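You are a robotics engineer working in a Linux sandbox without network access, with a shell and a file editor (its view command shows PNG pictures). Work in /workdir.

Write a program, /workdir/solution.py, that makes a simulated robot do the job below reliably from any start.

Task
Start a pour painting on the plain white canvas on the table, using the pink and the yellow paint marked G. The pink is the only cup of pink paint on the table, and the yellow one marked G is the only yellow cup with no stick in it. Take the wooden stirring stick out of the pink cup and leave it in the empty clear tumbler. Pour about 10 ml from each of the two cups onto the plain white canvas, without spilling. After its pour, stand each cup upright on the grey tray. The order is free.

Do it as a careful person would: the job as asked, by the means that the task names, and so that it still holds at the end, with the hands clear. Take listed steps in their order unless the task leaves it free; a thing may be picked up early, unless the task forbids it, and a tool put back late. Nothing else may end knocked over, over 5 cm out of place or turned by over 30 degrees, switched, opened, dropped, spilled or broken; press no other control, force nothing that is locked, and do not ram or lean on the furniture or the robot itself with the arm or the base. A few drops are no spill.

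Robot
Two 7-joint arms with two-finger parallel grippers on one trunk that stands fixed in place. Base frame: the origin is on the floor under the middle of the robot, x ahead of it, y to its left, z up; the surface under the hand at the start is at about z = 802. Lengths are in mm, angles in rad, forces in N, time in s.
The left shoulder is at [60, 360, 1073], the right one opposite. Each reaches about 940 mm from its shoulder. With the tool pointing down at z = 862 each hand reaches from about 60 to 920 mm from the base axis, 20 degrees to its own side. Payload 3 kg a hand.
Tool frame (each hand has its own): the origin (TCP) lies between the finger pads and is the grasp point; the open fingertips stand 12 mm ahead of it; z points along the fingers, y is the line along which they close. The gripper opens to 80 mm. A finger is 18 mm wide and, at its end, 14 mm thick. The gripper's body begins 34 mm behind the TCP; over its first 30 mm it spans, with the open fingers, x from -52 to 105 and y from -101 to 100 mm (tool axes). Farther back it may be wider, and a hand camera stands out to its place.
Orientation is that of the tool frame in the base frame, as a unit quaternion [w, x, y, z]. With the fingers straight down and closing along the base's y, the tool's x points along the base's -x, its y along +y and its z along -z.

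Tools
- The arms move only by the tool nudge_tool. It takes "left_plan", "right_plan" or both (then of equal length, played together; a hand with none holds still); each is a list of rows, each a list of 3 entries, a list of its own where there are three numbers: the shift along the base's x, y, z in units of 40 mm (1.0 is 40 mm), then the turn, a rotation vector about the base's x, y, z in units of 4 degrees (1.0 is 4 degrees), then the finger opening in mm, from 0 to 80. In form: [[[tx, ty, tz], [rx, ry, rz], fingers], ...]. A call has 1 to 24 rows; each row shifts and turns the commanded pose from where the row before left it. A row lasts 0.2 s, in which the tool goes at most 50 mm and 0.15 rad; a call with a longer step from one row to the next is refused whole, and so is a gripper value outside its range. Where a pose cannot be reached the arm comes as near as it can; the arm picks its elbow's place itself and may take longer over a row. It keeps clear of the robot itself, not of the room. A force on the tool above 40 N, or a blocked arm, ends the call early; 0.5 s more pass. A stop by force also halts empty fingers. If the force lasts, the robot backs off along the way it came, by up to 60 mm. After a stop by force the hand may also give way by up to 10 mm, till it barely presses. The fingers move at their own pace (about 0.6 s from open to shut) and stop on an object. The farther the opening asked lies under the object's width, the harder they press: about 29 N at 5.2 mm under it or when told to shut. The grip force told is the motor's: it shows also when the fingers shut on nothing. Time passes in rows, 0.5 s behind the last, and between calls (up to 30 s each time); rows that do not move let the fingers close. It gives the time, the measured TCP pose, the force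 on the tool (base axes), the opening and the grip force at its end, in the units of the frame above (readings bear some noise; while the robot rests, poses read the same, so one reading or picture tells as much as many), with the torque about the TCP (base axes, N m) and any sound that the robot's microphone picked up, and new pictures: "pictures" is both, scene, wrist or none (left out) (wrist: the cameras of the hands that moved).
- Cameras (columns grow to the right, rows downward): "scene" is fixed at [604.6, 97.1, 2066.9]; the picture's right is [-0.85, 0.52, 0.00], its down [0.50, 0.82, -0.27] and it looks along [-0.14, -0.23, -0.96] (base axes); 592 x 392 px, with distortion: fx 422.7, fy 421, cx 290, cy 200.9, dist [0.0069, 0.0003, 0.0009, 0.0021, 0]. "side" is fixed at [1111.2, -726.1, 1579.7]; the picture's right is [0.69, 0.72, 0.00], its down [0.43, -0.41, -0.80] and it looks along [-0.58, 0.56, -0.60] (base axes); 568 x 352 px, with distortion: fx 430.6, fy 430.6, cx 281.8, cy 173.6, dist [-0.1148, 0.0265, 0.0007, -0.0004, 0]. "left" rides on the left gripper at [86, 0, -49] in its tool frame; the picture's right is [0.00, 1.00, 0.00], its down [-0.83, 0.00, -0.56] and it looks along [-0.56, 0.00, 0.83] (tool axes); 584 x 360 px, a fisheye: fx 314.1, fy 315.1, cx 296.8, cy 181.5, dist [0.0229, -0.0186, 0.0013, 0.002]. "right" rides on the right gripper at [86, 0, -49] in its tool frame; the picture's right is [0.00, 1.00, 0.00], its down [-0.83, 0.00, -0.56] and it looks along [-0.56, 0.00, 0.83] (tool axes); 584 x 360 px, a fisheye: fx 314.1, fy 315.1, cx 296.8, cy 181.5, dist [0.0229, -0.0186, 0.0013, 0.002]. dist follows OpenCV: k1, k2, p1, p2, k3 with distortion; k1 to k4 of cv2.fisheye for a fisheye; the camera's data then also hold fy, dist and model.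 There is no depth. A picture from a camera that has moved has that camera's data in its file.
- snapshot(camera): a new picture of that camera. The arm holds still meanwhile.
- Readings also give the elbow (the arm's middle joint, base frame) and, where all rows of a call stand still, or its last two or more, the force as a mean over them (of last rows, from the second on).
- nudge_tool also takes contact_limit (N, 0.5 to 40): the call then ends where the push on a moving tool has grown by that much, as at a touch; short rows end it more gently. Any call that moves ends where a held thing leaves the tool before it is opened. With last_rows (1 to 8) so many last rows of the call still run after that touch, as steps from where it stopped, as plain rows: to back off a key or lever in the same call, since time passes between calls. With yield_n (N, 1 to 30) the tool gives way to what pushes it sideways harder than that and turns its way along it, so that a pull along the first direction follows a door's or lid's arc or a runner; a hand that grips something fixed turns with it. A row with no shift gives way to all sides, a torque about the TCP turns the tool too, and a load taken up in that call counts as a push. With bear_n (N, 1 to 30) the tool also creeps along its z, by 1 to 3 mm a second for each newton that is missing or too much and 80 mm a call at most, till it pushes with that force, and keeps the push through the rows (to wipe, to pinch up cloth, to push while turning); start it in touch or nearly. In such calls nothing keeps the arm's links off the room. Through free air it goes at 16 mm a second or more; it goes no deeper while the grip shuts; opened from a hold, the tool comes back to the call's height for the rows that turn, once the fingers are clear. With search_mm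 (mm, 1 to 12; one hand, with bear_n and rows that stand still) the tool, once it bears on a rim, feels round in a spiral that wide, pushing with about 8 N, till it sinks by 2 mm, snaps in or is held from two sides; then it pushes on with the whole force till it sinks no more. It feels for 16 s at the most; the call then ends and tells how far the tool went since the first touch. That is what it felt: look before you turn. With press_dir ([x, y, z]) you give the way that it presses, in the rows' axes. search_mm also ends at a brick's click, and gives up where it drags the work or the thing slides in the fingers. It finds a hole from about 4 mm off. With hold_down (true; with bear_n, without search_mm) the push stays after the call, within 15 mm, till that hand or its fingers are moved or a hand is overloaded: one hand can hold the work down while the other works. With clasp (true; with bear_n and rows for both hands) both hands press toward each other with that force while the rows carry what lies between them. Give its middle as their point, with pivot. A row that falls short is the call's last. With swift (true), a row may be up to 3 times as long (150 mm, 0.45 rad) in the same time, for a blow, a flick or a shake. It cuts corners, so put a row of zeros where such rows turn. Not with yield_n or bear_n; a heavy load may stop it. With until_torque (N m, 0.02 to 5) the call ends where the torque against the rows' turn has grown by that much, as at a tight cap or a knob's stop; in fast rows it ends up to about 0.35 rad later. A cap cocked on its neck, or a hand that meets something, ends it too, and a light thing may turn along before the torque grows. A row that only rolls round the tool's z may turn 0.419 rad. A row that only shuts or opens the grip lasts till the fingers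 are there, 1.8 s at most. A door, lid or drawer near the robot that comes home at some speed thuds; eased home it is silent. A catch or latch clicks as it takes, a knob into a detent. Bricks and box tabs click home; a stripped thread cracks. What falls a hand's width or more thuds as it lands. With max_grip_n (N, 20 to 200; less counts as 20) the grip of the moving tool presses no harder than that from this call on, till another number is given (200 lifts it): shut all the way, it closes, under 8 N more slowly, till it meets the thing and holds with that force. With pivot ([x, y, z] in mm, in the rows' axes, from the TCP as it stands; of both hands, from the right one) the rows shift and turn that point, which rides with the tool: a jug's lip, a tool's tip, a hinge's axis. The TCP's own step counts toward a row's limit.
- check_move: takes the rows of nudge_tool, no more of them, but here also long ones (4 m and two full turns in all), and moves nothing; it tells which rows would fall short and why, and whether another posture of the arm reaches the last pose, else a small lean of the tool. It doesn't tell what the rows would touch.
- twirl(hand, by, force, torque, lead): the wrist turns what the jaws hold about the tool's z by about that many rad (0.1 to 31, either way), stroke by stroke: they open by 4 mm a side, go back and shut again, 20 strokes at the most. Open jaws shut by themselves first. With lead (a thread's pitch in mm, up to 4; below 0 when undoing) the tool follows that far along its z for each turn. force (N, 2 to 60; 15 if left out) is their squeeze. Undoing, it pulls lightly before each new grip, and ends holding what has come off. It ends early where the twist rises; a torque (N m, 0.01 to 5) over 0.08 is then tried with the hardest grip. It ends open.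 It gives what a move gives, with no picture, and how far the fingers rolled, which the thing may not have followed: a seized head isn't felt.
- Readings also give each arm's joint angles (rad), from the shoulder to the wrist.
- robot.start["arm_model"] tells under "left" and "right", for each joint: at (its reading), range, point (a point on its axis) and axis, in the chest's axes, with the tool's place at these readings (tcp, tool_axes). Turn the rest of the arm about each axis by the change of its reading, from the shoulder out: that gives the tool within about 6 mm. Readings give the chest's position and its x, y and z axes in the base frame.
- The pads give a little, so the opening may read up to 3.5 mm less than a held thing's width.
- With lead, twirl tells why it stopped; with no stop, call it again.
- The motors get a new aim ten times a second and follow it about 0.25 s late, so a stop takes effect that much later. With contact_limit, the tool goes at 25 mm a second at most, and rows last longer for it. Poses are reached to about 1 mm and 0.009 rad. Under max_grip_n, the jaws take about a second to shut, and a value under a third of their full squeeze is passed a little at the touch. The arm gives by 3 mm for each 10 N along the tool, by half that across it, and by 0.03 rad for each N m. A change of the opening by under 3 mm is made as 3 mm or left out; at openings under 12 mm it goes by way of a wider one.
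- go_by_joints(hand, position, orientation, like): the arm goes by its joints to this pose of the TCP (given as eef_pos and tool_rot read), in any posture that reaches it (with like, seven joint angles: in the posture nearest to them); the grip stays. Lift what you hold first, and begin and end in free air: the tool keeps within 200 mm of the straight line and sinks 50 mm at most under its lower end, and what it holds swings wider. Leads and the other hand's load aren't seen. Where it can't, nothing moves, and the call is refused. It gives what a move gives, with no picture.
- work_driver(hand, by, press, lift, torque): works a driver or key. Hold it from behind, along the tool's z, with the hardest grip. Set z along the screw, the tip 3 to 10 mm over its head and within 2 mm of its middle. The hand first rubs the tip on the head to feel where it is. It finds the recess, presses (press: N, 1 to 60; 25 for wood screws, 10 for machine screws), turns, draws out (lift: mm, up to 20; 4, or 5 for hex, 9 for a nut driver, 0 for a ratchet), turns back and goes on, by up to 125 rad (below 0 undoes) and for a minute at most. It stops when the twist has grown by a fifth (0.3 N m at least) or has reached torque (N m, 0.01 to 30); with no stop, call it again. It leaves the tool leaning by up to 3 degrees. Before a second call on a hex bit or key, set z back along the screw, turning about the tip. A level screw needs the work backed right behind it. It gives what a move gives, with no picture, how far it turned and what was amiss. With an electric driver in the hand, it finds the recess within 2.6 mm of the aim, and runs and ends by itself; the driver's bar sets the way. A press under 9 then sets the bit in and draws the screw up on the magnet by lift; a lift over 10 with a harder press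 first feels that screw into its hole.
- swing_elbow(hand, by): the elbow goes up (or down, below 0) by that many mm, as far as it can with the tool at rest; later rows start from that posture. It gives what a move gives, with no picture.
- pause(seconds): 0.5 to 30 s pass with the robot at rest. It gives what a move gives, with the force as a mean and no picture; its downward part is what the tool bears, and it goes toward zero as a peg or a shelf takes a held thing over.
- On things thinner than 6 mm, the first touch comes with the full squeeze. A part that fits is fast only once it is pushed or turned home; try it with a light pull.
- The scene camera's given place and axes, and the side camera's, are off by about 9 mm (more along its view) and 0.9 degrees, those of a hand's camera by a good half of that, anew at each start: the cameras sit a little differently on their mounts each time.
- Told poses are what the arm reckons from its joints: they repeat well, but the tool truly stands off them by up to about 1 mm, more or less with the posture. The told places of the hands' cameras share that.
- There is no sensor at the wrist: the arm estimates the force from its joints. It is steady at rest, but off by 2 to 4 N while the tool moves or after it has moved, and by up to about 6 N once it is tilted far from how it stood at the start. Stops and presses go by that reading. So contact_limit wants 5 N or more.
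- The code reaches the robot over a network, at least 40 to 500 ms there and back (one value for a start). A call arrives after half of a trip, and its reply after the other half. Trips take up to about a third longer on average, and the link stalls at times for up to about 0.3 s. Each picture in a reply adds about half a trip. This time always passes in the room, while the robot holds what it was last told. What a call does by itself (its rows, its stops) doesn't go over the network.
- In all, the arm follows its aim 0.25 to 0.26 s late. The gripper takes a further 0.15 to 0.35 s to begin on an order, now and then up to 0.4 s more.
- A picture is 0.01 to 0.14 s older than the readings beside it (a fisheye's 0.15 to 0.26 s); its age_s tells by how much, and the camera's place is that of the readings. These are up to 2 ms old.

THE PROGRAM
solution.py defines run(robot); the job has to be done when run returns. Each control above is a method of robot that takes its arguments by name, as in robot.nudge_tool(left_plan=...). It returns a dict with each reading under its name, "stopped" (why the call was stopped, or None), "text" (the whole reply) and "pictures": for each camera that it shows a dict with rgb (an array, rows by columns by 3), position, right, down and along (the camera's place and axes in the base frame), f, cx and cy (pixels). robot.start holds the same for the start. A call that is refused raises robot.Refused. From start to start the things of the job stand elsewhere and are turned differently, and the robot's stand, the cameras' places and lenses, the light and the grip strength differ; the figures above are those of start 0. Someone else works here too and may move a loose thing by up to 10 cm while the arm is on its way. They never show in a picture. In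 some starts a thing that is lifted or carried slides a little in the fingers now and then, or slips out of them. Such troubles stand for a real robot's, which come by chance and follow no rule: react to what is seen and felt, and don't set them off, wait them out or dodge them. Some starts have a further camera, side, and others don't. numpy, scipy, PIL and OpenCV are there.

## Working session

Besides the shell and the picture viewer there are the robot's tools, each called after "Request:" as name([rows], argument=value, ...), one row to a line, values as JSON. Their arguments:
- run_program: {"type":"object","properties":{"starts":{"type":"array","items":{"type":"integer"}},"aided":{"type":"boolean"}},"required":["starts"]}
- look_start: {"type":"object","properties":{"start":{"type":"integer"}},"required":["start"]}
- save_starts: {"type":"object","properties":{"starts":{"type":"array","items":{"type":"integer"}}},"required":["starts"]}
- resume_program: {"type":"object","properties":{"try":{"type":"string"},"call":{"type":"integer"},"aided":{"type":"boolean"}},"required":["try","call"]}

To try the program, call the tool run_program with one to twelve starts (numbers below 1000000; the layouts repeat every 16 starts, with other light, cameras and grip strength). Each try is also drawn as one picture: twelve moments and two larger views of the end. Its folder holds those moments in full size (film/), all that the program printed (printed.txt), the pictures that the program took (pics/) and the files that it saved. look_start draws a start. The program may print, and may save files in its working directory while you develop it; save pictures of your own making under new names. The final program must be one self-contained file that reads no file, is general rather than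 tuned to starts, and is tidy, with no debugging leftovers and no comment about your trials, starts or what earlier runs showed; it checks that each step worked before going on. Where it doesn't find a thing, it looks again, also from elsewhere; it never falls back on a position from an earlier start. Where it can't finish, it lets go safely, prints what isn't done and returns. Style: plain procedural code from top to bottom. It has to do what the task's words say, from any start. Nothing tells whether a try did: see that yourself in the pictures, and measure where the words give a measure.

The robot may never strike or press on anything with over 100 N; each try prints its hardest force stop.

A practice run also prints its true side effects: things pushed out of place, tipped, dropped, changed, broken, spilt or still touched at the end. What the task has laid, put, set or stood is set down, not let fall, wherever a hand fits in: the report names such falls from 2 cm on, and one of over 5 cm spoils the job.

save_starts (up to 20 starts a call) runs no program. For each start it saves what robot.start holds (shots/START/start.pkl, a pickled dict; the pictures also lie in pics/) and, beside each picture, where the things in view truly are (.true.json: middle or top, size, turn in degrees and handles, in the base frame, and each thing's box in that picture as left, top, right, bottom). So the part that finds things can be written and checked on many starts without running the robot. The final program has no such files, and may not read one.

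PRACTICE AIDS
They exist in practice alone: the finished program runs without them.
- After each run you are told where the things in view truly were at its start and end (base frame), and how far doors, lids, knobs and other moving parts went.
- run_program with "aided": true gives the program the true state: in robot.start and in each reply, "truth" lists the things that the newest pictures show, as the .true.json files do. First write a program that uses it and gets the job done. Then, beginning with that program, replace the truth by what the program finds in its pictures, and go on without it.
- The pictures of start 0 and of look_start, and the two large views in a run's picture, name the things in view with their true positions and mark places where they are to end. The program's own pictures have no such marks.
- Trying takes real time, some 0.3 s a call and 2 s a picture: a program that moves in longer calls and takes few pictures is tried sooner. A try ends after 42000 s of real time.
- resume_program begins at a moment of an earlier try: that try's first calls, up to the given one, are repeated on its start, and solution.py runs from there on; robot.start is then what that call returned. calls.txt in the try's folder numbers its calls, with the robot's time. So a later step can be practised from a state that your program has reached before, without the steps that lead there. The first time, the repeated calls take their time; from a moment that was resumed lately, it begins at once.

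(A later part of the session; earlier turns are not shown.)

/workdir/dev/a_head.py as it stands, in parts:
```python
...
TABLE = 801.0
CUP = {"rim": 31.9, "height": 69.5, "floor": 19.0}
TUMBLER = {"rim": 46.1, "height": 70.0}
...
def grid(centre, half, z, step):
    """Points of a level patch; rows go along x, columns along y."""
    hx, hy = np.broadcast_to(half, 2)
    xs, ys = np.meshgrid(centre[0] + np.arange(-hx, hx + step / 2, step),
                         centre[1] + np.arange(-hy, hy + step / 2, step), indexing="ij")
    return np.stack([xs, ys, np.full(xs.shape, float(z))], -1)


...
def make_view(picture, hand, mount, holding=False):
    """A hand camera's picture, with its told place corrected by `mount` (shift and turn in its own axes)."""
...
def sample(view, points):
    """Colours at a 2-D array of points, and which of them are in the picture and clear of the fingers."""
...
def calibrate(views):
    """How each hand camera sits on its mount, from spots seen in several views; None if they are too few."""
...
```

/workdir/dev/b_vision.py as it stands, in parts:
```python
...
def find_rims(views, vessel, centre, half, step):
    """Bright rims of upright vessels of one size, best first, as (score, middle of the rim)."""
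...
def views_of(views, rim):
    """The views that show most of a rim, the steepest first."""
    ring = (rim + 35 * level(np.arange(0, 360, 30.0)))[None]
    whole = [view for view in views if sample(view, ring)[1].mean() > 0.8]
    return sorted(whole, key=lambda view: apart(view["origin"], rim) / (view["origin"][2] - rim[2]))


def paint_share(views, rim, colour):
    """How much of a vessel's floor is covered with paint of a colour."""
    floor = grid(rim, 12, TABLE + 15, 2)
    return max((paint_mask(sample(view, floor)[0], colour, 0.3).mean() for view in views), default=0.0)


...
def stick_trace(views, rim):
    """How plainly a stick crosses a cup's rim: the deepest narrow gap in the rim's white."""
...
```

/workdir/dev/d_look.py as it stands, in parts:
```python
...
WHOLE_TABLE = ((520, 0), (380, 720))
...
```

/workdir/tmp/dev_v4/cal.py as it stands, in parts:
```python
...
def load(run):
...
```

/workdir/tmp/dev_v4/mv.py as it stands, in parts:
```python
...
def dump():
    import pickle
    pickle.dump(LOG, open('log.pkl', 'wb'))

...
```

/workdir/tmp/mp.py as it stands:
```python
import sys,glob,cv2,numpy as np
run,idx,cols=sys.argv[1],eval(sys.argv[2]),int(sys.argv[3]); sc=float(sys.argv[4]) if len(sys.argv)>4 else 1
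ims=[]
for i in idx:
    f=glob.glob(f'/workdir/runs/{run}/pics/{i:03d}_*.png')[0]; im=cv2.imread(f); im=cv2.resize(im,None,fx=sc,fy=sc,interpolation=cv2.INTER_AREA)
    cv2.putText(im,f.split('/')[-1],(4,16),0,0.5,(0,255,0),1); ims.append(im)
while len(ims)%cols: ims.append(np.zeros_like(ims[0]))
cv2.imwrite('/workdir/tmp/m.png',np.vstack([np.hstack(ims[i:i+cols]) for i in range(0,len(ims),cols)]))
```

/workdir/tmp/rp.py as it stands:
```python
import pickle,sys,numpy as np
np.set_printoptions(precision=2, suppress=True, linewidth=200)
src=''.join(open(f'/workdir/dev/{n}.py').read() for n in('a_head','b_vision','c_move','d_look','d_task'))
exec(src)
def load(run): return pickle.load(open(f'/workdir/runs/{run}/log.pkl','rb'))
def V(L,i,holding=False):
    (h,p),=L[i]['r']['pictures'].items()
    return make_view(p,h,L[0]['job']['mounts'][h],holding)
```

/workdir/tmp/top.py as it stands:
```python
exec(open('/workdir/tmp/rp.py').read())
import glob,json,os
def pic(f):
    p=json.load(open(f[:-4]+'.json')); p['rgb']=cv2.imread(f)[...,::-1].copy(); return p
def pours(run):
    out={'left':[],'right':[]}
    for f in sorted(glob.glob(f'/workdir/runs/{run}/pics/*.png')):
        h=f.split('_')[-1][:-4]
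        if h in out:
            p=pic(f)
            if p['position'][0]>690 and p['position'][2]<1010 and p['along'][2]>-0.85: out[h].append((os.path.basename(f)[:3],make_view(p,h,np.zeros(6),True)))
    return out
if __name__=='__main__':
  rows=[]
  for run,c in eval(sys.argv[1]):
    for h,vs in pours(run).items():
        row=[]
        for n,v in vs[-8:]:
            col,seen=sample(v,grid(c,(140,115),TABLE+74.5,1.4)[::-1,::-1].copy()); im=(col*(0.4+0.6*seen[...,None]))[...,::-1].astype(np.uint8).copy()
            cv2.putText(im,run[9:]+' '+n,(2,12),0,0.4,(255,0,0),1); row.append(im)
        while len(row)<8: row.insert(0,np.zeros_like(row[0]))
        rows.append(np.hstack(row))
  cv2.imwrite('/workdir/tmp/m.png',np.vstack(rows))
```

Request:
run_program(starts=[53,4,8,12,1101,3210,7774,20015,81925,160002,320016,777777])

```text
start 53: the program ran to its end; ended at 426 s after 231 calls; force stops 0; side effects: none; picture: runs/033_start53/film.png
truly, at the start (base frame, mm): pink-tipped cup-g stirring stick middle [493.0, -267.0, 853.0], turned -12.0 degrees; plastic tumbler middle [388.0, -491.0, 836.0], turned 121.0 degrees; paint cup middle [509.0, -270.0, 836.0], turned -90.0 degrees; white canvas middle [892.0, -7.0, 868.0], turned -91.0 degrees; drip tray middle [390.0, -10.0, 811.0], turned -90.0 degrees; paint cup middle [505.0, 471.0, 835.0], turned 63.0 degrees; yellow-tipped cup-p stirring stick middle [694.0, 249.0, 854.0], turned 36.0 degrees; orange-tipped cup-g stirring stick middle [684.0, 72.0, 856.0], turned 99.0 degrees; paint cup middle [706.0, 258.0, 837.0], turned -90.0 degrees; paint cup middle [681.0, 89.0, 837.0], turned -90.0 degrees; orange-tipped cup-p stirring stick middle [710.0, 337.0, 854.0], turned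 -150.0 degrees; paint cup middle [697.0, 330.0, 837.0], turned -90.0 degrees; paper cup middle [774.0, 138.0, 831.0], turned -58.0 degrees; paper cup middle [781.0, 294.0, 831.0], turned -70.0 degrees; paper cup middle [764.0, 65.0, 831.0], turned -82.0 degrees; plastic tumbler middle [681.0, 410.0, 838.0], turned -90.0 degrees
truly, at the end (base frame, mm): pink-tipped cup-g stirring stick middle [375.0, -491.0, 848.0], turned -8.0 degrees; plastic tumbler middle [388.0, -491.0, 836.0], turned 121.0 degrees; paint cup middle [420.0, -90.0, 839.0], turned -94.0 degrees; white canvas middle [892.0, -7.0, 868.0], turned -91.0 degrees; drip tray middle [390.0, -10.0, 811.0], turned -90.0 degrees; paint cup middle [417.0, 71.0, 839.0], turned -19.0 degrees; orange-tipped cup-a stirring stick middle [675.0, -361.0, 856.0], turned -108.0 degrees; yellow-tipped cup-a stirring stick middle [684.0, -448.0, 856.0], turned -114.0 degrees; orange-tipped cup-p stirring stick middle [710.0, 337.0, 854.0], turned -150.0 degrees; paint cup middle [670.0, -377.0, 837.0], turned -90.0 degrees; plastic tumbler middle [681.0, 410.0, 838.0], turned -90.0 degrees; yellow-tipped cup-p stirring stick middle [694.0, 249.0, 854.0], turned 36.0 degrees; paint cup middle [697.0, 330.0, 837.0], turned -90.0 degrees; paint cup middle [678.0, -463.0, 837.0], turned -90.0 degrees; paint cup middle [706.0, 258.0, 837.0], turned -90.0 degrees; teal-tipped stirring stick middle [784.0, 415.0, 848.0], turned -129.0 degrees
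About 9.7 ml of pink are on the canvas.
About 9.7 ml of yellow are on the canvas.

start 4: the program ran to its end; ended at 408 s after 231 calls; force stops 0; side effects: none; picture: runs/033_start4/film.png
truly, at the start (base frame, mm): pink-tipped cup-g stirring stick middle [493.0, -317.0, 853.0], turned -12.0 degrees; plastic tumbler middle [350.0, -538.0, 836.0], turned -149.0 degrees; paint cup middle [509.0, -320.0, 836.0], turned -90.0 degrees; white canvas middle [892.0, -57.0, 868.0], turned -91.0 degrees; drip tray middle [396.0, -45.0, 812.0], turned 85.0 degrees; paint cup middle [505.0, 287.0, 835.0], turned -134.0 degrees; orange-tipped cup-g stirring stick middle [684.0, 23.0, 856.0], turned 99.0 degrees; paint cup middle [681.0, 39.0, 837.0], turned -90.0 degrees; yellow-tipped cup-p stirring stick middle [694.0, 199.0, 854.0], turned 36.0 degrees; paper cup middle [764.0, 16.0, 831.0], turned -82.0 degrees; orange-tipped cup-a stirring stick middle [675.0, -411.0, 856.0], turned -108.0 degrees; orange-tipped cup-l stirring stick middle [666.0, -179.0, 854.0], turned -9.0 degrees; paint cup middle [706.0, 208.0, 837.0], turned -90.0 degrees; paper cup middle [774.0, 88.0, 831.0], turned -58.0 degrees; paint cup middle [670.0, -427.0, 837.0], turned -90.0 degrees
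truly, at the end (base frame, mm): pink-tipped cup-g stirring stick middle [338.0, -531.0, 848.0], turned -16.0 degrees; plastic tumbler middle [350.0, -538.0, 836.0], turned -149.0 degrees; paint cup middle [421.0, -127.0, 840.0], turned -93.0 degrees; white canvas middle [892.0, -57.0, 868.0], turned -91.0 degrees; drip tray middle [396.0, -45.0, 812.0], turned 85.0 degrees; paint cup middle [432.0, 33.0, 840.0], turned 163.0 degrees; orange-tipped cup-a stirring stick middle [675.0, -411.0, 856.0], turned -108.0 degrees; orange-tipped cup-p stirring stick middle [710.0, 287.0, 854.0], turned -150.0 degrees; plastic tumbler middle [681.0, 360.0, 838.0], turned -90.0 degrees; paint cup middle [670.0, -427.0, 837.0], turned -90.0 degrees; yellow-tipped cup-a stirring stick middle [685.0, -498.0, 856.0], turned -114.0 degrees; yellow-tipped cup-l stirring stick middle [694.0, -242.0, 854.0], turned -147.0 degrees; paint cup middle [697.0, 280.0, 837.0], turned -90.0 degrees; paint cup middle [682.0, -250.0, 837.0], turned -90.0 degrees; teal-tipped stirring stick middle [784.0, 365.0, 848.0], turned -129.0 degrees; yellow-tipped cup-p stirring stick middle [694.0, 199.0, 854.0], turned 36.0 degrees
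About 9.7 ml of pink are on the canvas.
About 9.9 ml of yellow are on the canvas.

start 8: the program ran to its end; ended at 442 s after 232 calls; force stops 0; side effects: none; picture: runs/033_start8/film.png
truly, at the start (base frame, mm): pink-tipped cup-g stirring stick middle [493.0, -217.0, 853.0], turned -12.0 degrees; plastic tumbler middle [327.0, -390.0, 836.0], turned -171.0 degrees; paint cup middle [509.0, -220.0, 836.0], turned -90.0 degrees; white canvas middle [892.0, 43.0, 868.0], turned -91.0 degrees; drip tray middle [392.0, 27.0, 811.0], turned -90.0 degrees; paint cup middle [427.0, 407.0, 835.0], turned 155.0 degrees; orange-tipped cup-g stirring stick middle [684.0, 123.0, 856.0], turned 99.0 degrees; paint cup middle [681.0, 139.0, 837.0], turned -90.0 degrees; orange-tipped cup-a stirring stick middle [675.0, -311.0, 856.0], turned -108.0 degrees; orange-tipped cup-l stirring stick middle [666.0, -79.0, 854.0], turned -9.0 degrees; yellow-tipped cup-p stirring stick middle [694.0, 299.0, 854.0], turned 36.0 degrees; paint cup middle [670.0, -327.0, 837.0], turned -90.0 degrees; yellow-tipped cup-a stirring stick middle [685.0, -398.0, 856.0], turned -114.0 degrees; paper cup middle [764.0, 116.0, 831.0], turned -82.0 degrees; paper cup middle [774.0, 188.0, 831.0], turned -58.0 degrees; paint cup middle [681.0, -81.0, 837.0], turned -90.0 degrees
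truly, at the end (base frame, mm): pink-tipped cup-g stirring stick middle [314.0, -386.0, 845.0], turned -7.0 degrees; plastic tumbler middle [327.0, -390.0, 836.0], turned -171.0 degrees; paint cup middle [423.0, -53.0, 839.0], turned -84.0 degrees; white canvas middle [892.0, 43.0, 868.0], turned -91.0 degrees; drip tray middle [392.0, 27.0, 811.0], turned -90.0 degrees; paint cup middle [421.0, 110.0, 839.0], turned 85.0 degrees; yellow-tipped cup-a stirring stick middle [685.0, -398.0, 856.0], turned -114.0 degrees; orange-tipped cup-a stirring stick middle [675.0, -311.0, 856.0], turned -108.0 degrees; orange-tipped cup-p stirring stick middle [710.0, 387.0, 854.0], turned -150.0 degrees; yellow-tipped cup-p stirring stick middle [694.0, 299.0, 854.0], turned 36.0 degrees; paint cup middle [670.0, -327.0, 837.0], turned -90.0 degrees; paint cup middle [678.0, -413.0, 837.0], turned -90.0 degrees; paint cup middle [697.0, 380.0, 837.0], turned -90.0 degrees; plastic tumbler middle [681.0, 460.0, 838.0], turned -90.0 degrees; paint cup middle [706.0, 308.0, 837.0], turned -90.0 degrees; teal-tipped stirring stick middle [784.0, 465.0, 848.0], turned -129.0 degrees
About 9.6 ml of pink are on the canvas.
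About 9.7 ml of yellow are on the canvas.

start 12: the program ran to its end; ended at 437 s after 232 calls; force stops 0; side effects: none; picture: runs/033_start12/film.png
truly, at the start (base frame, mm): pink-tipped cup-g stirring stick middle [443.0, -317.0, 853.0], turned -12.0 degrees; plastic tumbler middle [317.0, -457.0, 836.0], turned -173.0 degrees; paint cup middle [459.0, -320.0, 836.0], turned -90.0 degrees; white canvas middle [842.0, -57.0, 868.0], turned -91.0 degrees; drip tray middle [340.0, -60.0, 811.0], turned -90.0 degrees; paint cup middle [305.0, 213.0, 835.0], turned -134.0 degrees; orange-tipped cup-g stirring stick middle [634.0, 22.0, 856.0], turned 99.0 degrees; paint cup middle [631.0, 39.0, 837.0], turned -90.0 degrees; orange-tipped cup-a stirring stick middle [625.0, -411.0, 856.0], turned -108.0 degrees; yellow-tipped cup-p stirring stick middle [644.0, 199.0, 854.0], turned 36.0 degrees; paper cup middle [714.0, 15.0, 831.0], turned -82.0 degrees; paint cup middle [620.0, -427.0, 837.0], turned -90.0 degrees; paper cup middle [724.0, 88.0, 831.0], turned -58.0 degrees; yellow-tipped cup-a stirring stick middle [634.0, -498.0, 856.0], turned -114.0 degrees; paint cup middle [656.0, 208.0, 837.0], turned -90.0 degrees; orange-tipped cup-l stirring stick middle [616.0, -179.0, 854.0], turned -9.0 degrees
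truly, at the end (base frame, mm): pink-tipped cup-g stirring stick middle [303.0, -457.0, 845.0], turned -5.0 degrees; plastic tumbler middle [317.0, -457.0, 836.0], turned -173.0 degrees; paint cup middle [370.0, -140.0, 839.0], turned -91.0 degrees; white canvas middle [842.0, -57.0, 868.0], turned -91.0 degrees; drip tray middle [340.0, -60.0, 811.0], turned -90.0 degrees; paint cup middle [368.0, 22.0, 839.0], turned -166.0 degrees; orange-tipped cup-a stirring stick middle [625.0, -411.0, 856.0], turned -108.0 degrees; orange-tipped cup-p stirring stick middle [660.0, 287.0, 854.0], turned -150.0 degrees; plastic tumbler middle [631.0, 360.0, 838.0], turned -90.0 degrees; paint cup middle [620.0, -427.0, 837.0], turned -90.0 degrees; yellow-tipped cup-a stirring stick middle [634.0, -498.0, 856.0], turned -114.0 degrees; yellow-tipped cup-l stirring stick middle [644.0, -242.0, 854.0], turned -147.0 degrees; teal-tipped stirring stick middle [734.0, 365.0, 848.0], turned -129.0 degrees; paint cup middle [647.0, 280.0, 837.0], turned -90.0 degrees; paint cup middle [632.0, -250.0, 837.0], turned -90.0 degrees; plastic tumbler middle [724.0, 353.0, 838.0], turned -90.0 degrees
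About 9.9 ml of pink are on the canvas.
About 9.5 ml of yellow are on the canvas.

start 1101: the program ran to its end; ended at 406 s after 232 calls; force stops 0; side effects: none; picture: runs/033_start1101/film.png
truly, at the start (base frame, mm): pink-tipped cup-g stirring stick middle [443.0, -267.0, 853.0], turned -12.0 degrees; plastic tumbler middle [242.0, -277.0, 836.0], turned 90.0 degrees; paint cup middle [459.0, -270.0, 836.0], turned -90.0 degrees; white canvas middle [842.0, -7.0, 868.0], turned -91.0 degrees; drip tray middle [340.0, -10.0, 811.0], turned -90.0 degrees; paint cup middle [354.0, 397.0, 835.0], turned 84.0 degrees; orange-tipped cup-a stirring stick middle [625.0, -361.0, 856.0], turned -108.0 degrees; yellow-tipped cup-a stirring stick middle [635.0, -448.0, 856.0], turned -114.0 degrees; paint cup middle [620.0, -377.0, 837.0], turned -90.0 degrees; paint cup middle [628.0, -463.0, 837.0], turned -90.0 degrees; paper cup middle [732.0, -378.0, 831.0], turned -80.0 degrees; paper cup middle [725.0, -313.0, 831.0], turned -90.0 degrees; yellow-tipped cup-p stirring stick middle [644.0, 249.0, 854.0], turned 36.0 degrees; yellow-tipped cup-l stirring stick middle [644.0, -192.0, 854.0], turned -147.0 degrees; paint cup middle [632.0, -200.0, 837.0], turned -90.0 degrees; orange-tipped cup-g stirring stick middle [634.0, 73.0, 856.0], turned 99.0 degrees
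truly, at the end (base frame, mm): pink-tipped cup-g stirring stick middle [229.0, -281.0, 848.0], turned 23.0 degrees; plastic tumbler middle [242.0, -277.0, 836.0], turned 90.0 degrees; paint cup middle [368.0, -90.0, 839.0], turned -89.0 degrees; white canvas middle [842.0, -7.0, 868.0], turned -91.0 degrees; drip tray middle [340.0, -10.0, 811.0], turned -90.0 degrees; paint cup middle [369.0, 72.0, 839.0], turned 3.0 degrees; orange-tipped cup-a stirring stick middle [625.0, -361.0, 856.0], turned -108.0 degrees; orange-tipped cup-p stirring stick middle [660.0, 337.0, 854.0], turned -150.0 degrees; yellow-tipped cup-a stirring stick middle [635.0, -448.0, 856.0], turned -114.0 degrees; paint cup middle [620.0, -377.0, 837.0], turned -90.0 degrees; plastic tumbler middle [631.0, 410.0, 838.0], turned -90.0 degrees; yellow-tipped cup-p stirring stick middle [644.0, 249.0, 854.0], turned 36.0 degrees; paint cup middle [647.0, 330.0, 837.0], turned -90.0 degrees; paint cup middle [628.0, -463.0, 837.0], turned -90.0 degrees; teal-tipped stirring stick middle [734.0, 415.0, 848.0], turned -129.0 degrees; paint cup middle [656.0, 258.0, 837.0], turned -90.0 degrees
About 9.8 ml of pink are on the canvas.
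About 9.7 ml of yellow are on the canvas.

start 3210: the program ran to its end; ended at 438 s after 232 calls; force stops 0; side effects: none; picture: runs/033_start3210/film.png
truly, at the start (base frame, mm): pink-tipped cup-g stirring stick middle [443.0, -267.0, 853.0], turned -12.0 degrees; plastic tumbler middle [320.0, -515.0, 836.0], turned 0.0 degrees; paint cup middle [459.0, -270.0, 836.0], turned -90.0 degrees; white canvas middle [842.0, -7.0, 868.0], turned -91.0 degrees; drip tray middle [340.0, -10.0, 811.0], turned -90.0 degrees; paint cup middle [244.0, 265.0, 835.0], turned -134.0 degrees; orange-tipped cup-a stirring stick middle [625.0, -361.0, 856.0], turned -108.0 degrees; yellow-tipped cup-a stirring stick middle [634.0, -448.0, 856.0], turned -114.0 degrees; paint cup middle [620.0, -377.0, 837.0], turned -90.0 degrees; orange-tipped cup-g stirring stick middle [634.0, 72.0, 856.0], turned 99.0 degrees; paint cup middle [628.0, -463.0, 837.0], turned -90.0 degrees; paint cup middle [631.0, 89.0, 837.0], turned -90.0 degrees; orange-tipped cup-l stirring stick middle [616.0, -129.0, 854.0], turned -9.0 degrees
truly, at the end (base frame, mm): pink-tipped cup-g stirring stick middle [307.0, -510.0, 845.0], turned -16.0 degrees; plastic tumbler middle [320.0, -515.0, 836.0], turned 0.0 degrees; paint cup middle [371.0, -89.0, 839.0], turned -91.0 degrees; white canvas middle [842.0, -7.0, 868.0], turned -91.0 degrees; drip tray middle [340.0, -10.0, 811.0], turned -90.0 degrees; paint cup middle [370.0, 71.0, 839.0], turned -178.0 degrees; orange-tipped cup-a stirring stick middle [625.0, -361.0, 856.0], turned -108.0 degrees; orange-tipped cup-p stirring stick middle [660.0, 337.0, 854.0], turned -150.0 degrees; yellow-tipped cup-a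 stirring stick middle [634.0, -448.0, 856.0], turned -114.0 degrees; paint cup middle [620.0, -377.0, 837.0], turned -90.0 degrees; plastic tumbler middle [631.0, 410.0, 838.0], turned -90.0 degrees; yellow-tipped cup-p stirring stick middle [644.0, 249.0, 854.0], turned 36.0 degrees; paint cup middle [647.0, 330.0, 837.0], turned -90.0 degrees; paint cup middle [628.0, -463.0, 837.0], turned -90.0 degrees; teal-tipped stirring stick middle [734.0, 415.0, 848.0], turned -129.0 degrees; paint cup middle [656.0, 258.0, 837.0], turned -90.0 degrees
About 9.9 ml of pink are on the canvas.
About 10.0 ml of yellow are on the canvas.

start 7774: the program ran to its end; ended at 405 s after 231 calls; force stops 0; side effects: none; picture: runs/033_start7774/film.png
truly, at the start (base frame, mm): pink-tipped cup-g stirring stick middle [443.0, -217.0, 853.0], turned -12.0 degrees; plastic tumbler middle [458.0, -386.0, 836.0], turned 123.0 degrees; paint cup middle [459.0, -220.0, 836.0], turned -90.0 degrees; white canvas middle [842.0, 43.0, 868.0], turned -91.0 degrees; drip tray middle [360.0, 40.0, 812.0], turned -88.0 degrees; paint cup middle [320.0, 461.0, 835.0], turned 106.0 degrees; orange-tipped cup-g stirring stick middle [634.0, 123.0, 856.0], turned 99.0 degrees; yellow-tipped cup-a stirring stick middle [635.0, -398.0, 856.0], turned -114.0 degrees; yellow-tipped cup-p stirring stick middle [644.0, 299.0, 854.0], turned 36.0 degrees; orange-tipped cup-a stirring stick middle [625.0, -311.0, 856.0], turned -108.0 degrees; paint cup middle [631.0, 139.0, 837.0], turned -90.0 degrees; paint cup middle [620.0, -327.0, 837.0], turned -90.0 degrees; paint cup middle [628.0, -413.0, 837.0], turned -90.0 degrees; paper cup middle [724.0, 188.0, 831.0],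 turned -58.0 degrees; paint cup middle [656.0, 308.0, 837.0], turned -90.0 degrees; paper cup middle [714.0, 116.0, 831.0], turned -82.0 degrees
truly, at the end (base frame, mm): pink-tipped cup-g stirring stick middle [445.0, -383.0, 848.0], turned -2.0 degrees; plastic tumbler middle [458.0, -386.0, 836.0], turned 123.0 degrees; paint cup middle [397.0, -39.0, 840.0], turned -83.0 degrees; white canvas middle [842.0, 43.0, 868.0], turned -91.0 degrees; drip tray middle [360.0, 40.0, 812.0], turned -88.0 degrees; paint cup middle [384.0, 123.0, 840.0], turned 14.0 degrees; yellow-tipped cup-a stirring stick middle [635.0, -398.0, 856.0], turned -114.0 degrees; orange-tipped cup-a stirring stick middle [625.0, -311.0, 856.0], turned -108.0 degrees; orange-tipped cup-p stirring stick middle [660.0, 387.0, 854.0], turned -150.0 degrees; yellow-tipped cup-p stirring stick middle [644.0, 299.0, 854.0], turned 36.0 degrees; paint cup middle [647.0, 380.0, 837.0], turned -90.0 degrees; paint cup middle [620.0, -327.0, 837.0], turned -90.0 degrees; paint cup middle [628.0, -413.0, 837.0], turned -90.0 degrees; paint cup middle [656.0, 308.0, 837.0], turned -90.0 degrees; plastic tumbler middle [631.0, 460.0, 838.0], turned -90.0 degrees; teal-tipped stirring stick middle [734.0, 465.0, 848.0], turned -129.0 degrees
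About 9.9 ml of pink are on the canvas.
About 9.6 ml of yellow are on the canvas.

start 20015: the program ran to its end; ended at 392 s after 226 calls; force stops 0; side effects: none; picture: runs/033_start20015/film.png
truly, at the start (base frame, mm): pink-tipped cup-g stirring stick middle [443.0, -267.0, 853.0], turned -12.0 degrees; plastic tumbler middle [332.0, -364.0, 836.0], turned -82.0 degrees; paint cup middle [459.0, -270.0, 836.0], turned -90.0 degrees; white canvas middle [842.0, -7.0, 868.0], turned -91.0 degrees; drip tray middle [340.0, -10.0, 811.0], turned -90.0 degrees; paint cup middle [462.0, 357.0, 835.0], turned -80.0 degrees; orange-tipped cup-g stirring stick middle [634.0, 72.0, 856.0], turned 99.0 degrees; yellow-tipped cup-p stirring stick middle [644.0, 249.0, 854.0], turned 36.0 degrees; orange-tipped cup-a stirring stick middle [625.0, -361.0, 856.0], turned -108.0 degrees; paint cup middle [631.0, 89.0, 837.0], turned -90.0 degrees; paint cup middle [656.0, 258.0, 837.0], turned -90.0 degrees; paint cup middle [620.0, -377.0, 837.0], turned -90.0 degrees; paper cup middle [724.0, 138.0, 831.0], turned -58.0 degrees; yellow-tipped cup-a stirring stick middle [634.0, -448.0, 856.0], turned -114.0 degrees; orange-tipped cup-p stirring stick middle [660.0, 337.0, 854.0], turned -150.0 degrees; paper cup middle [714.0, 65.0, 831.0], turned -82.0 degrees
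truly, at the end (base frame, mm): pink-tipped cup-g stirring stick middle [319.0, -360.0, 845.0], turned -16.0 degrees; plastic tumbler middle [332.0, -364.0, 836.0], turned -82.0 degrees; paint cup middle [371.0, -89.0, 839.0], turned -91.0 degrees; white canvas middle [842.0, -7.0, 868.0], turned -91.0 degrees; drip tray middle [340.0, -10.0, 811.0], turned -90.0 degrees; paint cup middle [371.0, 71.0, 839.0], turned -153.0 degrees; orange-tipped cup-a stirring stick middle [625.0, -361.0, 856.0], turned -108.0 degrees; orange-tipped cup-p stirring stick middle [660.0, 337.0, 854.0], turned -150.0 degrees; yellow-tipped cup-a stirring stick middle [634.0, -448.0, 856.0], turned -114.0 degrees; paint cup middle [620.0, -377.0, 837.0], turned -90.0 degrees; plastic tumbler middle [631.0, 410.0, 838.0], turned -90.0 degrees; yellow-tipped cup-p stirring stick middle [644.0, 249.0, 854.0], turned 36.0 degrees; paint cup middle [647.0, 330.0, 837.0], turned -90.0 degrees; paint cup middle [628.0, -463.0, 837.0], turned -90.0 degrees; teal-tipped stirring stick middle [734.0, 415.0, 848.0], turned -129.0 degrees; paint cup middle [656.0, 258.0, 837.0], turned -90.0 degrees
About 9.8 ml of pink are on the canvas.
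About 9.8 ml of yellow are on the canvas.

start 81925: the program ran to its end; ended at 407 s after 231 calls; force stops 0; side effects: none; picture: runs/033_start81925/film.png
truly, at the start (base frame, mm): pink-tipped cup-g stirring stick middle [493.0, -267.0, 853.0], turned -12.0 degrees; plastic tumbler middle [388.0, -491.0, 836.0], turned 121.0 degrees; paint cup middle [509.0, -270.0, 836.0], turned -90.0 degrees; white canvas middle [892.0, -7.0, 868.0], turned -91.0 degrees; drip tray middle [390.0, -10.0, 811.0], turned -90.0 degrees; paint cup middle [505.0, 471.0, 835.0], turned 63.0 degrees; orange-tipped cup-g stirring stick middle [684.0, 73.0, 856.0], turned 99.0 degrees; paint cup middle [681.0, 89.0, 837.0], turned -90.0 degrees; yellow-tipped cup-p stirring stick middle [694.0, 249.0, 854.0], turned 36.0 degrees; paper cup middle [764.0, 66.0, 831.0], turned -82.0 degrees; paper cup middle [774.0, 138.0, 831.0], turned -58.0 degrees; paint cup middle [706.0, 258.0, 837.0], turned -90.0 degrees; orange-tipped cup-p stirring stick middle [710.0, 337.0, 854.0], turned -150.0 degrees; orange-tipped cup-l stirring stick middle [666.0, -129.0, 854.0], turned -9.0 degrees; paint cup middle [697.0, 330.0, 837.0], turned -90.0 degrees; orange-tipped cup-a stirring stick middle [675.0, -361.0, 856.0], turned -108.0 degrees
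truly, at the end (base frame, mm): pink-tipped cup-g stirring stick middle [374.0, -491.0, 848.0], turned -10.0 degrees; plastic tumbler middle [388.0, -491.0, 836.0], turned 121.0 degrees; paint cup middle [419.0, -88.0, 839.0], turned -93.0 degrees; white canvas middle [892.0, -7.0, 868.0], turned -91.0 degrees; drip tray middle [390.0, -10.0, 811.0], turned -90.0 degrees; paint cup middle [419.0, 70.0, 839.0], turned -19.0 degrees; orange-tipped cup-a stirring stick middle [675.0, -361.0, 856.0], turned -108.0 degrees; yellow-tipped cup-a stirring stick middle [685.0, -448.0, 856.0], turned -114.0 degrees; orange-tipped cup-p stirring stick middle [710.0, 337.0, 854.0], turned -150.0 degrees; paint cup middle [670.0, -377.0, 837.0], turned -90.0 degrees; plastic tumbler middle [681.0, 410.0, 838.0], turned -90.0 degrees; yellow-tipped cup-p stirring stick middle [694.0, 249.0, 854.0], turned 36.0 degrees; paint cup middle [697.0, 330.0, 837.0], turned -90.0 degrees; paint cup middle [678.0, -463.0, 837.0], turned -90.0 degrees; paint cup middle [706.0, 258.0, 837.0], turned -90.0 degrees; teal-tipped stirring stick middle [784.0, 415.0, 848.0], turned -129.0 degrees
About 10.0 ml of pink are on the canvas.
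About 9.8 ml of yellow are on the canvas.

start 160002: the program ran to its end; ended at 384 s after 188 calls; force stops 0; side effects: none; picture: runs/033_start160002/film.png
truly, at the start (base frame, mm): pink-tipped cup-g stirring stick middle [443.0, -217.0, 853.0], turned -12.0 degrees; plastic tumbler middle [436.0, -366.0, 836.0], turned 108.0 degrees; paint cup middle [459.0, -220.0, 836.0], turned -90.0 degrees; white canvas middle [842.0, 43.0, 868.0], turned -91.0 degrees; drip tray middle [340.0, 40.0, 811.0], turned -90.0 degrees; paint cup middle [540.0, 450.0, 837.0], turned 5.0 degrees; orange-tipped cup-g stirring stick middle [634.0, 122.0, 856.0], turned 99.0 degrees; paint cup middle [631.0, 139.0, 837.0], turned -90.0 degrees; orange-tipped cup-a stirring stick middle [625.0, -311.0, 856.0], turned -108.0 degrees; paper cup middle [714.0, 115.0, 831.0], turned -82.0 degrees; paper cup middle [724.0, 188.0, 831.0], turned -58.0 degrees; yellow-tipped cup-p stirring stick middle [644.0, 299.0, 854.0], turned 36.0 degrees; yellow-tipped cup-a stirring stick middle [635.0, -398.0, 856.0], turned -114.0 degrees; paint cup middle [620.0, -327.0, 837.0], turned -90.0 degrees; paint cup middle [656.0, 308.0, 837.0], turned -90.0 degrees; yellow-tipped cup-l stirring stick middle [644.0, -142.0, 854.0], turned -147.0 degrees
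truly, at the end (base frame, mm): pink-tipped cup-g stirring stick middle [423.0, -360.0, 845.0], turned -17.0 degrees; plastic tumbler middle [436.0, -366.0, 836.0], turned 108.0 degrees; paint cup middle [373.0, -40.0, 839.0], turned -80.0 degrees; white canvas middle [842.0, 43.0, 868.0], turned -91.0 degrees; drip tray middle [340.0, 40.0, 811.0], turned -90.0 degrees; paint cup middle [540.0, 450.0, 837.0], turned 5.0 degrees; yellow-tipped cup-a stirring stick middle [635.0, -398.0, 856.0], turned -114.0 degrees; orange-tipped cup-a stirring stick middle [625.0, -311.0, 856.0], turned -108.0 degrees; orange-tipped cup-p stirring stick middle [660.0, 387.0, 854.0], turned -150.0 degrees; yellow-tipped cup-p stirring stick middle [644.0, 299.0, 854.0], turned 36.0 degrees; paint cup middle [620.0, -327.0, 837.0], turned -90.0 degrees; paint cup middle [647.0, 380.0, 837.0], turned -90.0 degrees; paint cup middle [628.0, -413.0, 837.0], turned -90.0 degrees; paint cup middle [656.0, 308.0, 837.0], turned -90.0 degrees; plastic tumbler middle [632.0, 460.0, 838.0], turned -90.0 degrees; teal-tipped stirring stick middle [734.0, 465.0, 848.0], turned -129.0 degrees
About 9.6 ml of pink are on the canvas.
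About 0.0 ml of yellow are on the canvas.
Not done: that is not the 10 ml asked for.
Not done: the yellow cup does not stand on the tray.

start 320016: the program ran to its end; ended at 422 s after 232 calls; force stops 0; side effects: none; picture: runs/033_start320016/film.png
truly, at the start (base frame, mm): pink-tipped cup-g stirring stick middle [443.0, -267.0, 853.0], turned -12.0 degrees; plastic tumbler middle [337.0, -426.0, 836.0], turned 18.0 degrees; paint cup middle [459.0, -270.0, 836.0], turned -90.0 degrees; white canvas middle [842.0, -7.0, 868.0], turned -91.0 degrees; drip tray middle [326.0, -6.0, 811.0], turned -87.0 degrees; paint cup middle [344.0, 341.0, 835.0], turned -45.0 degrees; orange-tipped cup-a stirring stick middle [625.0, -361.0, 856.0], turned -108.0 degrees; paint cup middle [620.0, -377.0, 837.0], turned -90.0 degrees; orange-tipped cup-g stirring stick middle [634.0, 72.0, 856.0], turned 99.0 degrees; yellow-tipped cup-a stirring stick middle [634.0, -448.0, 856.0], turned -114.0 degrees; yellow-tipped cup-p stirring stick middle [644.0, 249.0, 854.0], turned 36.0 degrees; yellow-tipped cup-l stirring stick middle [644.0, -192.0, 854.0], turned -147.0 degrees; paint cup middle [631.0, 89.0, 837.0], turned -90.0 degrees; paint cup middle [628.0, -463.0, 837.0], turned -90.0 degrees; paint cup middle [632.0, -200.0, 837.0], turned -90.0 degrees; orange-tipped cup-l stirring stick middle [616.0, -129.0, 854.0], turned -9.0 degrees
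truly, at the end (base frame, mm): pink-tipped cup-g stirring stick middle [323.0, -425.0, 845.0], turned -6.0 degrees; plastic tumbler middle [337.0, -426.0, 836.0], turned 18.0 degrees; paint cup middle [359.0, -86.0, 839.0], turned -88.0 degrees; white canvas middle [842.0, -7.0, 868.0], turned -91.0 degrees; drip tray middle [326.0, -6.0, 811.0], turned -87.0 degrees; paint cup middle [352.0, 74.0, 839.0], turned -101.0 degrees; orange-tipped cup-a stirring stick middle [625.0, -361.0, 856.0], turned -108.0 degrees; orange-tipped cup-p stirring stick middle [660.0, 337.0, 854.0], turned -150.0 degrees; yellow-tipped cup-a stirring stick middle [634.0, -448.0, 856.0], turned -114.0 degrees; paint cup middle [620.0, -377.0, 837.0], turned -90.0 degrees; plastic tumbler middle [631.0, 410.0, 838.0], turned -90.0 degrees; yellow-tipped cup-p stirring stick middle [644.0, 249.0, 854.0], turned 36.0 degrees; paint cup middle [647.0, 330.0, 837.0], turned -90.0 degrees; paint cup middle [628.0, -463.0, 837.0], turned -90.0 degrees; teal-tipped stirring stick middle [734.0, 415.0, 848.0], turned -129.0 degrees; paint cup middle [656.0, 258.0, 837.0], turned -90.0 degrees
About 9.8 ml of pink are on the canvas.
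About 9.6 ml of yellow are on the canvas.

start 777777: the program ran to its end; ended at 396 s after 232 calls; force stops 0; side effects: none; picture: runs/033_start777777/film.png
truly, at the start (base frame, mm): pink-tipped cup-g stirring stick middle [443.0, -267.0, 853.0], turned -12.0 degrees; plastic tumbler middle [319.0, -518.0, 836.0], turned -144.0 degrees; paint cup middle [459.0, -270.0, 836.0], turned -90.0 degrees; white canvas middle [842.0, -7.0, 868.0], turned -91.0 degrees; drip tray middle [333.0, -31.0, 812.0], turned 6.0 degrees; paint cup middle [379.0, 282.0, 835.0], turned 47.0 degrees; orange-tipped cup-g stirring stick middle [634.0, 73.0, 856.0], turned 99.0 degrees; paint cup middle [631.0, 89.0, 837.0], turned -90.0 degrees; yellow-tipped cup-p stirring stick middle [644.0, 249.0, 854.0], turned 36.0 degrees; paper cup middle [714.0, 66.0, 831.0], turned -82.0 degrees; paper cup middle [724.0, 138.0, 831.0], turned -58.0 degrees; paint cup middle [656.0, 258.0, 837.0], turned -90.0 degrees; orange-tipped cup-l stirring stick middle [616.0, -129.0, 854.0], turned -9.0 degrees; paint cup middle [631.0, -131.0, 837.0], turned -90.0 degrees; paper cup middle [714.0, -91.0, 831.0], turned -75.0 degrees; orange-tipped cup-p stirring stick middle [660.0, 337.0, 854.0], turned -150.0 degrees
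truly, at the end (base frame, mm): pink-tipped cup-g stirring stick middle [306.0, -513.0, 845.0], turned -22.0 degrees; plastic tumbler middle [319.0, -518.0, 836.0], turned -144.0 degrees; paint cup middle [371.0, -108.0, 840.0], turned -93.0 degrees; white canvas middle [842.0, -7.0, 868.0], turned -91.0 degrees; drip tray middle [333.0, -31.0, 812.0], turned 6.0 degrees; paint cup middle [352.0, 50.0, 840.0], turned -2.0 degrees; orange-tipped cup-a stirring stick middle [625.0, -361.0, 856.0], turned -108.0 degrees; orange-tipped cup-p stirring stick middle [660.0, 337.0, 854.0], turned -150.0 degrees; yellow-tipped cup-a stirring stick middle [635.0, -448.0, 856.0], turned -114.0 degrees; paint cup middle [620.0, -377.0, 837.0], turned -90.0 degrees; plastic tumbler middle [631.0, 410.0, 838.0], turned -90.0 degrees; yellow-tipped cup-p stirring stick middle [644.0, 249.0, 854.0], turned 36.0 degrees; paint cup middle [647.0, 330.0, 837.0], turned -90.0 degrees; paint cup middle [628.0, -463.0, 837.0], turned -90.0 degrees; teal-tipped stirring stick middle [734.0, 415.0, 848.0], turned -129.0 degrees; paint cup middle [656.0, 258.0, 837.0], turned -90.0 degrees
About 9.7 ml of pink are on the canvas.
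About 9.8 ml of yellow are on the canvas.
```

```bash
cd /workdir; sed -n '128,190p' runs/033_start160002/calls.txt | tr '\n' ';'; ls runs/033_start160002/pics | grep png | tail -20 | tr '\n' ' '; python3 - <<'E'
import glob,os
fs=sorted(glob.glob('/workdir/runs/033_start160002/pics/*_left.png'))
idx=[int(os.path.basename(f)[:3]) for f in fs if int(os.path.basename(f)[:3])>155][:6]
os.system(f'python3 /workdir/tmp/mp.py 033_start160002 "{idx}" 2')
E
```

```text
128 271.4 s nudge_tool;129 272.0 s snapshot;130 275.5 s nudge_tool;131 279.4 s nudge_tool;132 281.3 s nudge_tool;133 283.6 s nudge_tool;134 285.6 s nudge_tool;135 287.4 s nudge_tool;136 288.5 s nudge_tool;137 289.1 s snapshot;138 291.0 s nudge_tool;139 294.6 s nudge_tool;140 298.8 s nudge_tool;141 299.9 s nudge_tool;142 300.4 s snapshot;143 301.2 s check_move;144 305.0 s nudge_tool;145 306.9 s nudge_tool;146 308.0 s nudge_tool;147 308.4 s snapshot;148 310.3 s nudge_tool;149 312.2 s nudge_tool;150 314.3 s nudge_tool;151 318.1 s nudge_tool;152 319.2 s nudge_tool;153 319.7 s snapshot;154 320.4 s check_move;155 324.2 s nudge_tool;156 325.9 s nudge_tool;157 327.0 s nudge_tool;158 327.5 s snapshot;159 329.3 s nudge_tool;160 331.3 s nudge_tool;161 333.5 s nudge_tool;162 337.3 s nudge_tool;163 338.4 s nudge_tool;164 338.9 s snapshot;165 339.6 s check_move;166 343.4 s nudge_tool;167 345.2 s nudge_tool;168 346.4 s nudge_tool;169 346.9 s snapshot;170 348.8 s nudge_tool;171 350.7 s nudge_tool;172 352.8 s nudge_tool;173 356.5 s nudge_tool;174 357.6 s nudge_tool;175 358.1 s snapshot;176 358.9 s check_move;177 362.6 s nudge_tool;178 364.4 s nudge_tool;179 365.5 s nudge_tool;180 366.0 s snapshot;181 367.9 s nudge_tool;182 369.9 s nudge_tool;183 372.1 s nudge_tool;184 375.9 s nudge_tool;185 377.0 s nudge_tool;186 377.6 s snapshot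;187 379.4 s nudge_tool;188 383.6 s nudge_tool;106_right.png 112_right.png 118_right.png 124_right.png 130_right.png 136_right.png 142_right.png 147_right.png 155_left.png 157_right.png 166_right.png 172_left.png 178_left.png 184_left.png 190_left.png 196_left.png 202_left.png 208_left.png 214_left.png 220_left.png 
```

View /workdir/tmp/m.png

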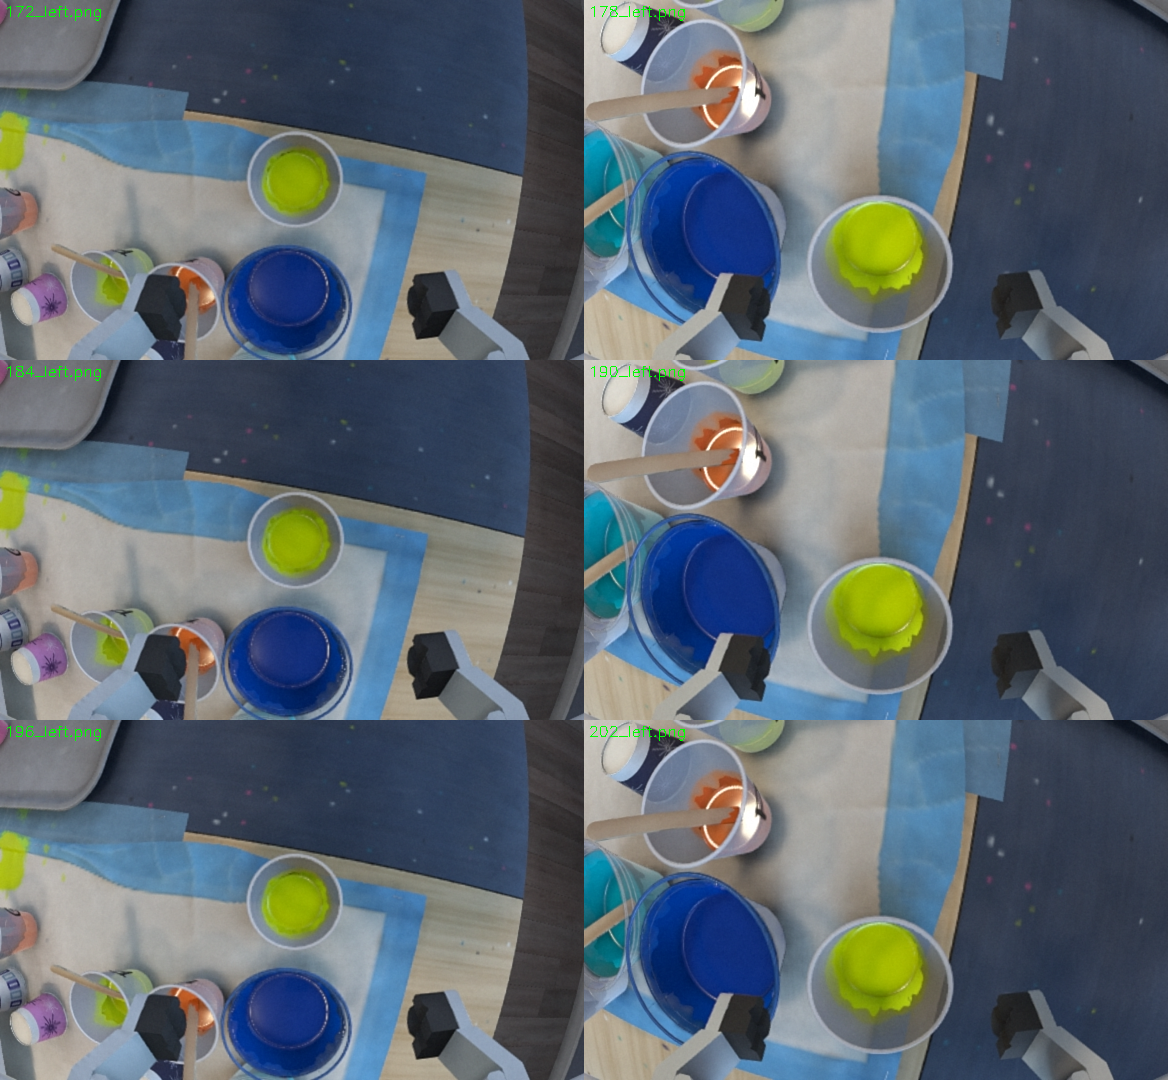

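```bash
cd /workdir; cat > tmp/cl.py <<'E'
import sys
_n=__name__; __name__='x'
exec(open('/workdir/tmp/top.py').read())
__name__=_n
H=lambda f:f.split('_')[-1][:-4]
def files(d): return sorted(glob.glob(d+'/pics/*_left.png')+glob.glob(d+'/pics/*_right.png'))
def mounts_of(d):
    c='/workdir/tmp/mounts_'+os.path.basename(d)+'.pkl'
    if not os.path.exists(c): pickle.dump(calibrate([make_view(pic(f),H(f),np.zeros(6)) for f in files(d)[:12]]),open(c,'wb'))
    return pickle.load(open(c,'rb'))
def survey_of(d):
    m=mounts_of(d); return [make_view(pic(f),H(f),m[H(f)]) for f in files(d)[:12]]
def view_of(d,n,holding=False):
    f=glob.glob(d+'/pics/%03d_*.png'%n)[0]; return make_view(pic(f),H(f),mounts_of(d)[H(f)],holding)
E
python3 - <<'E'
exec(open('/workdir/tmp/cl.py').read())
d='/workdir/runs/033_start160002'
views=survey_of(d)
for ves in (CUP,TUMBLER):
    print([(round(s,2),r[:2].round().tolist()) for s,r in find_rims(views,ves,*WHOLE_TABLE,1.5)])
for n in (172,178,184,190):
    v=view_of(d,n)
    s,r=find_rims([v],CUP,(540,450),40,0.75)[0]
    print(n,s,r,len(views_of([v],r)),paint_share([v],r,'yellow'),stick_trace([v],r),[(round(s,2),r[:2].round().tolist()) for s,r in find_rims([v],TUMBLER,(540,450),180,0.75)])
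ims=[]
for v in views:
    col,seen=sample(v,grid((620,430),150,TABLE+70,1)[::-1,::-1].copy())
    if seen[150,130]: ims.append((col*(0.4+0.6*seen[...,None]))[...,::-1].astype(np.uint8))
while len(ims)%3: ims.append(ims[0]*0)
cv2.imwrite('/workdir/tmp/m.png',np.vstack([np.hstack(ims[i:i+3]) for i in range(0,len(ims),3)]))
E
```

```text
[(0.77, [458.0, -220.0]), (0.72, [647.0, 381.0]), (0.66, [656.0, 308.0]), (0.6, [540.0, 450.0]), (0.57, [630.0, -81.0]), (0.53, [632.0, -150.0]), (0.52, [632.0, 140.0]), (0.5, [620.0, -326.0]), (0.44, [629.0, -412.0]), (0.43, [768.0, 520.0])]
[(0.72, [437.0, -364.0])]
172 0.8706520795822144 [539.75 450.5  870.5 ] 1 1.0 0.03556013107299805 [(0.23, [631.0, 458.0])]
178 0.8284674286842346 [539.  450.5 870.5] 1 1.0 0.026774564757943153 []
184 0.862873911857605 [539.75 450.5  870.5 ] 1 1.0 0.0215911865234375 [(0.23, [632.0, 463.0])]
190 0.8246937990188599 [538.25 451.25 870.5 ] 1 1.0 0.039332229644060135 []
```

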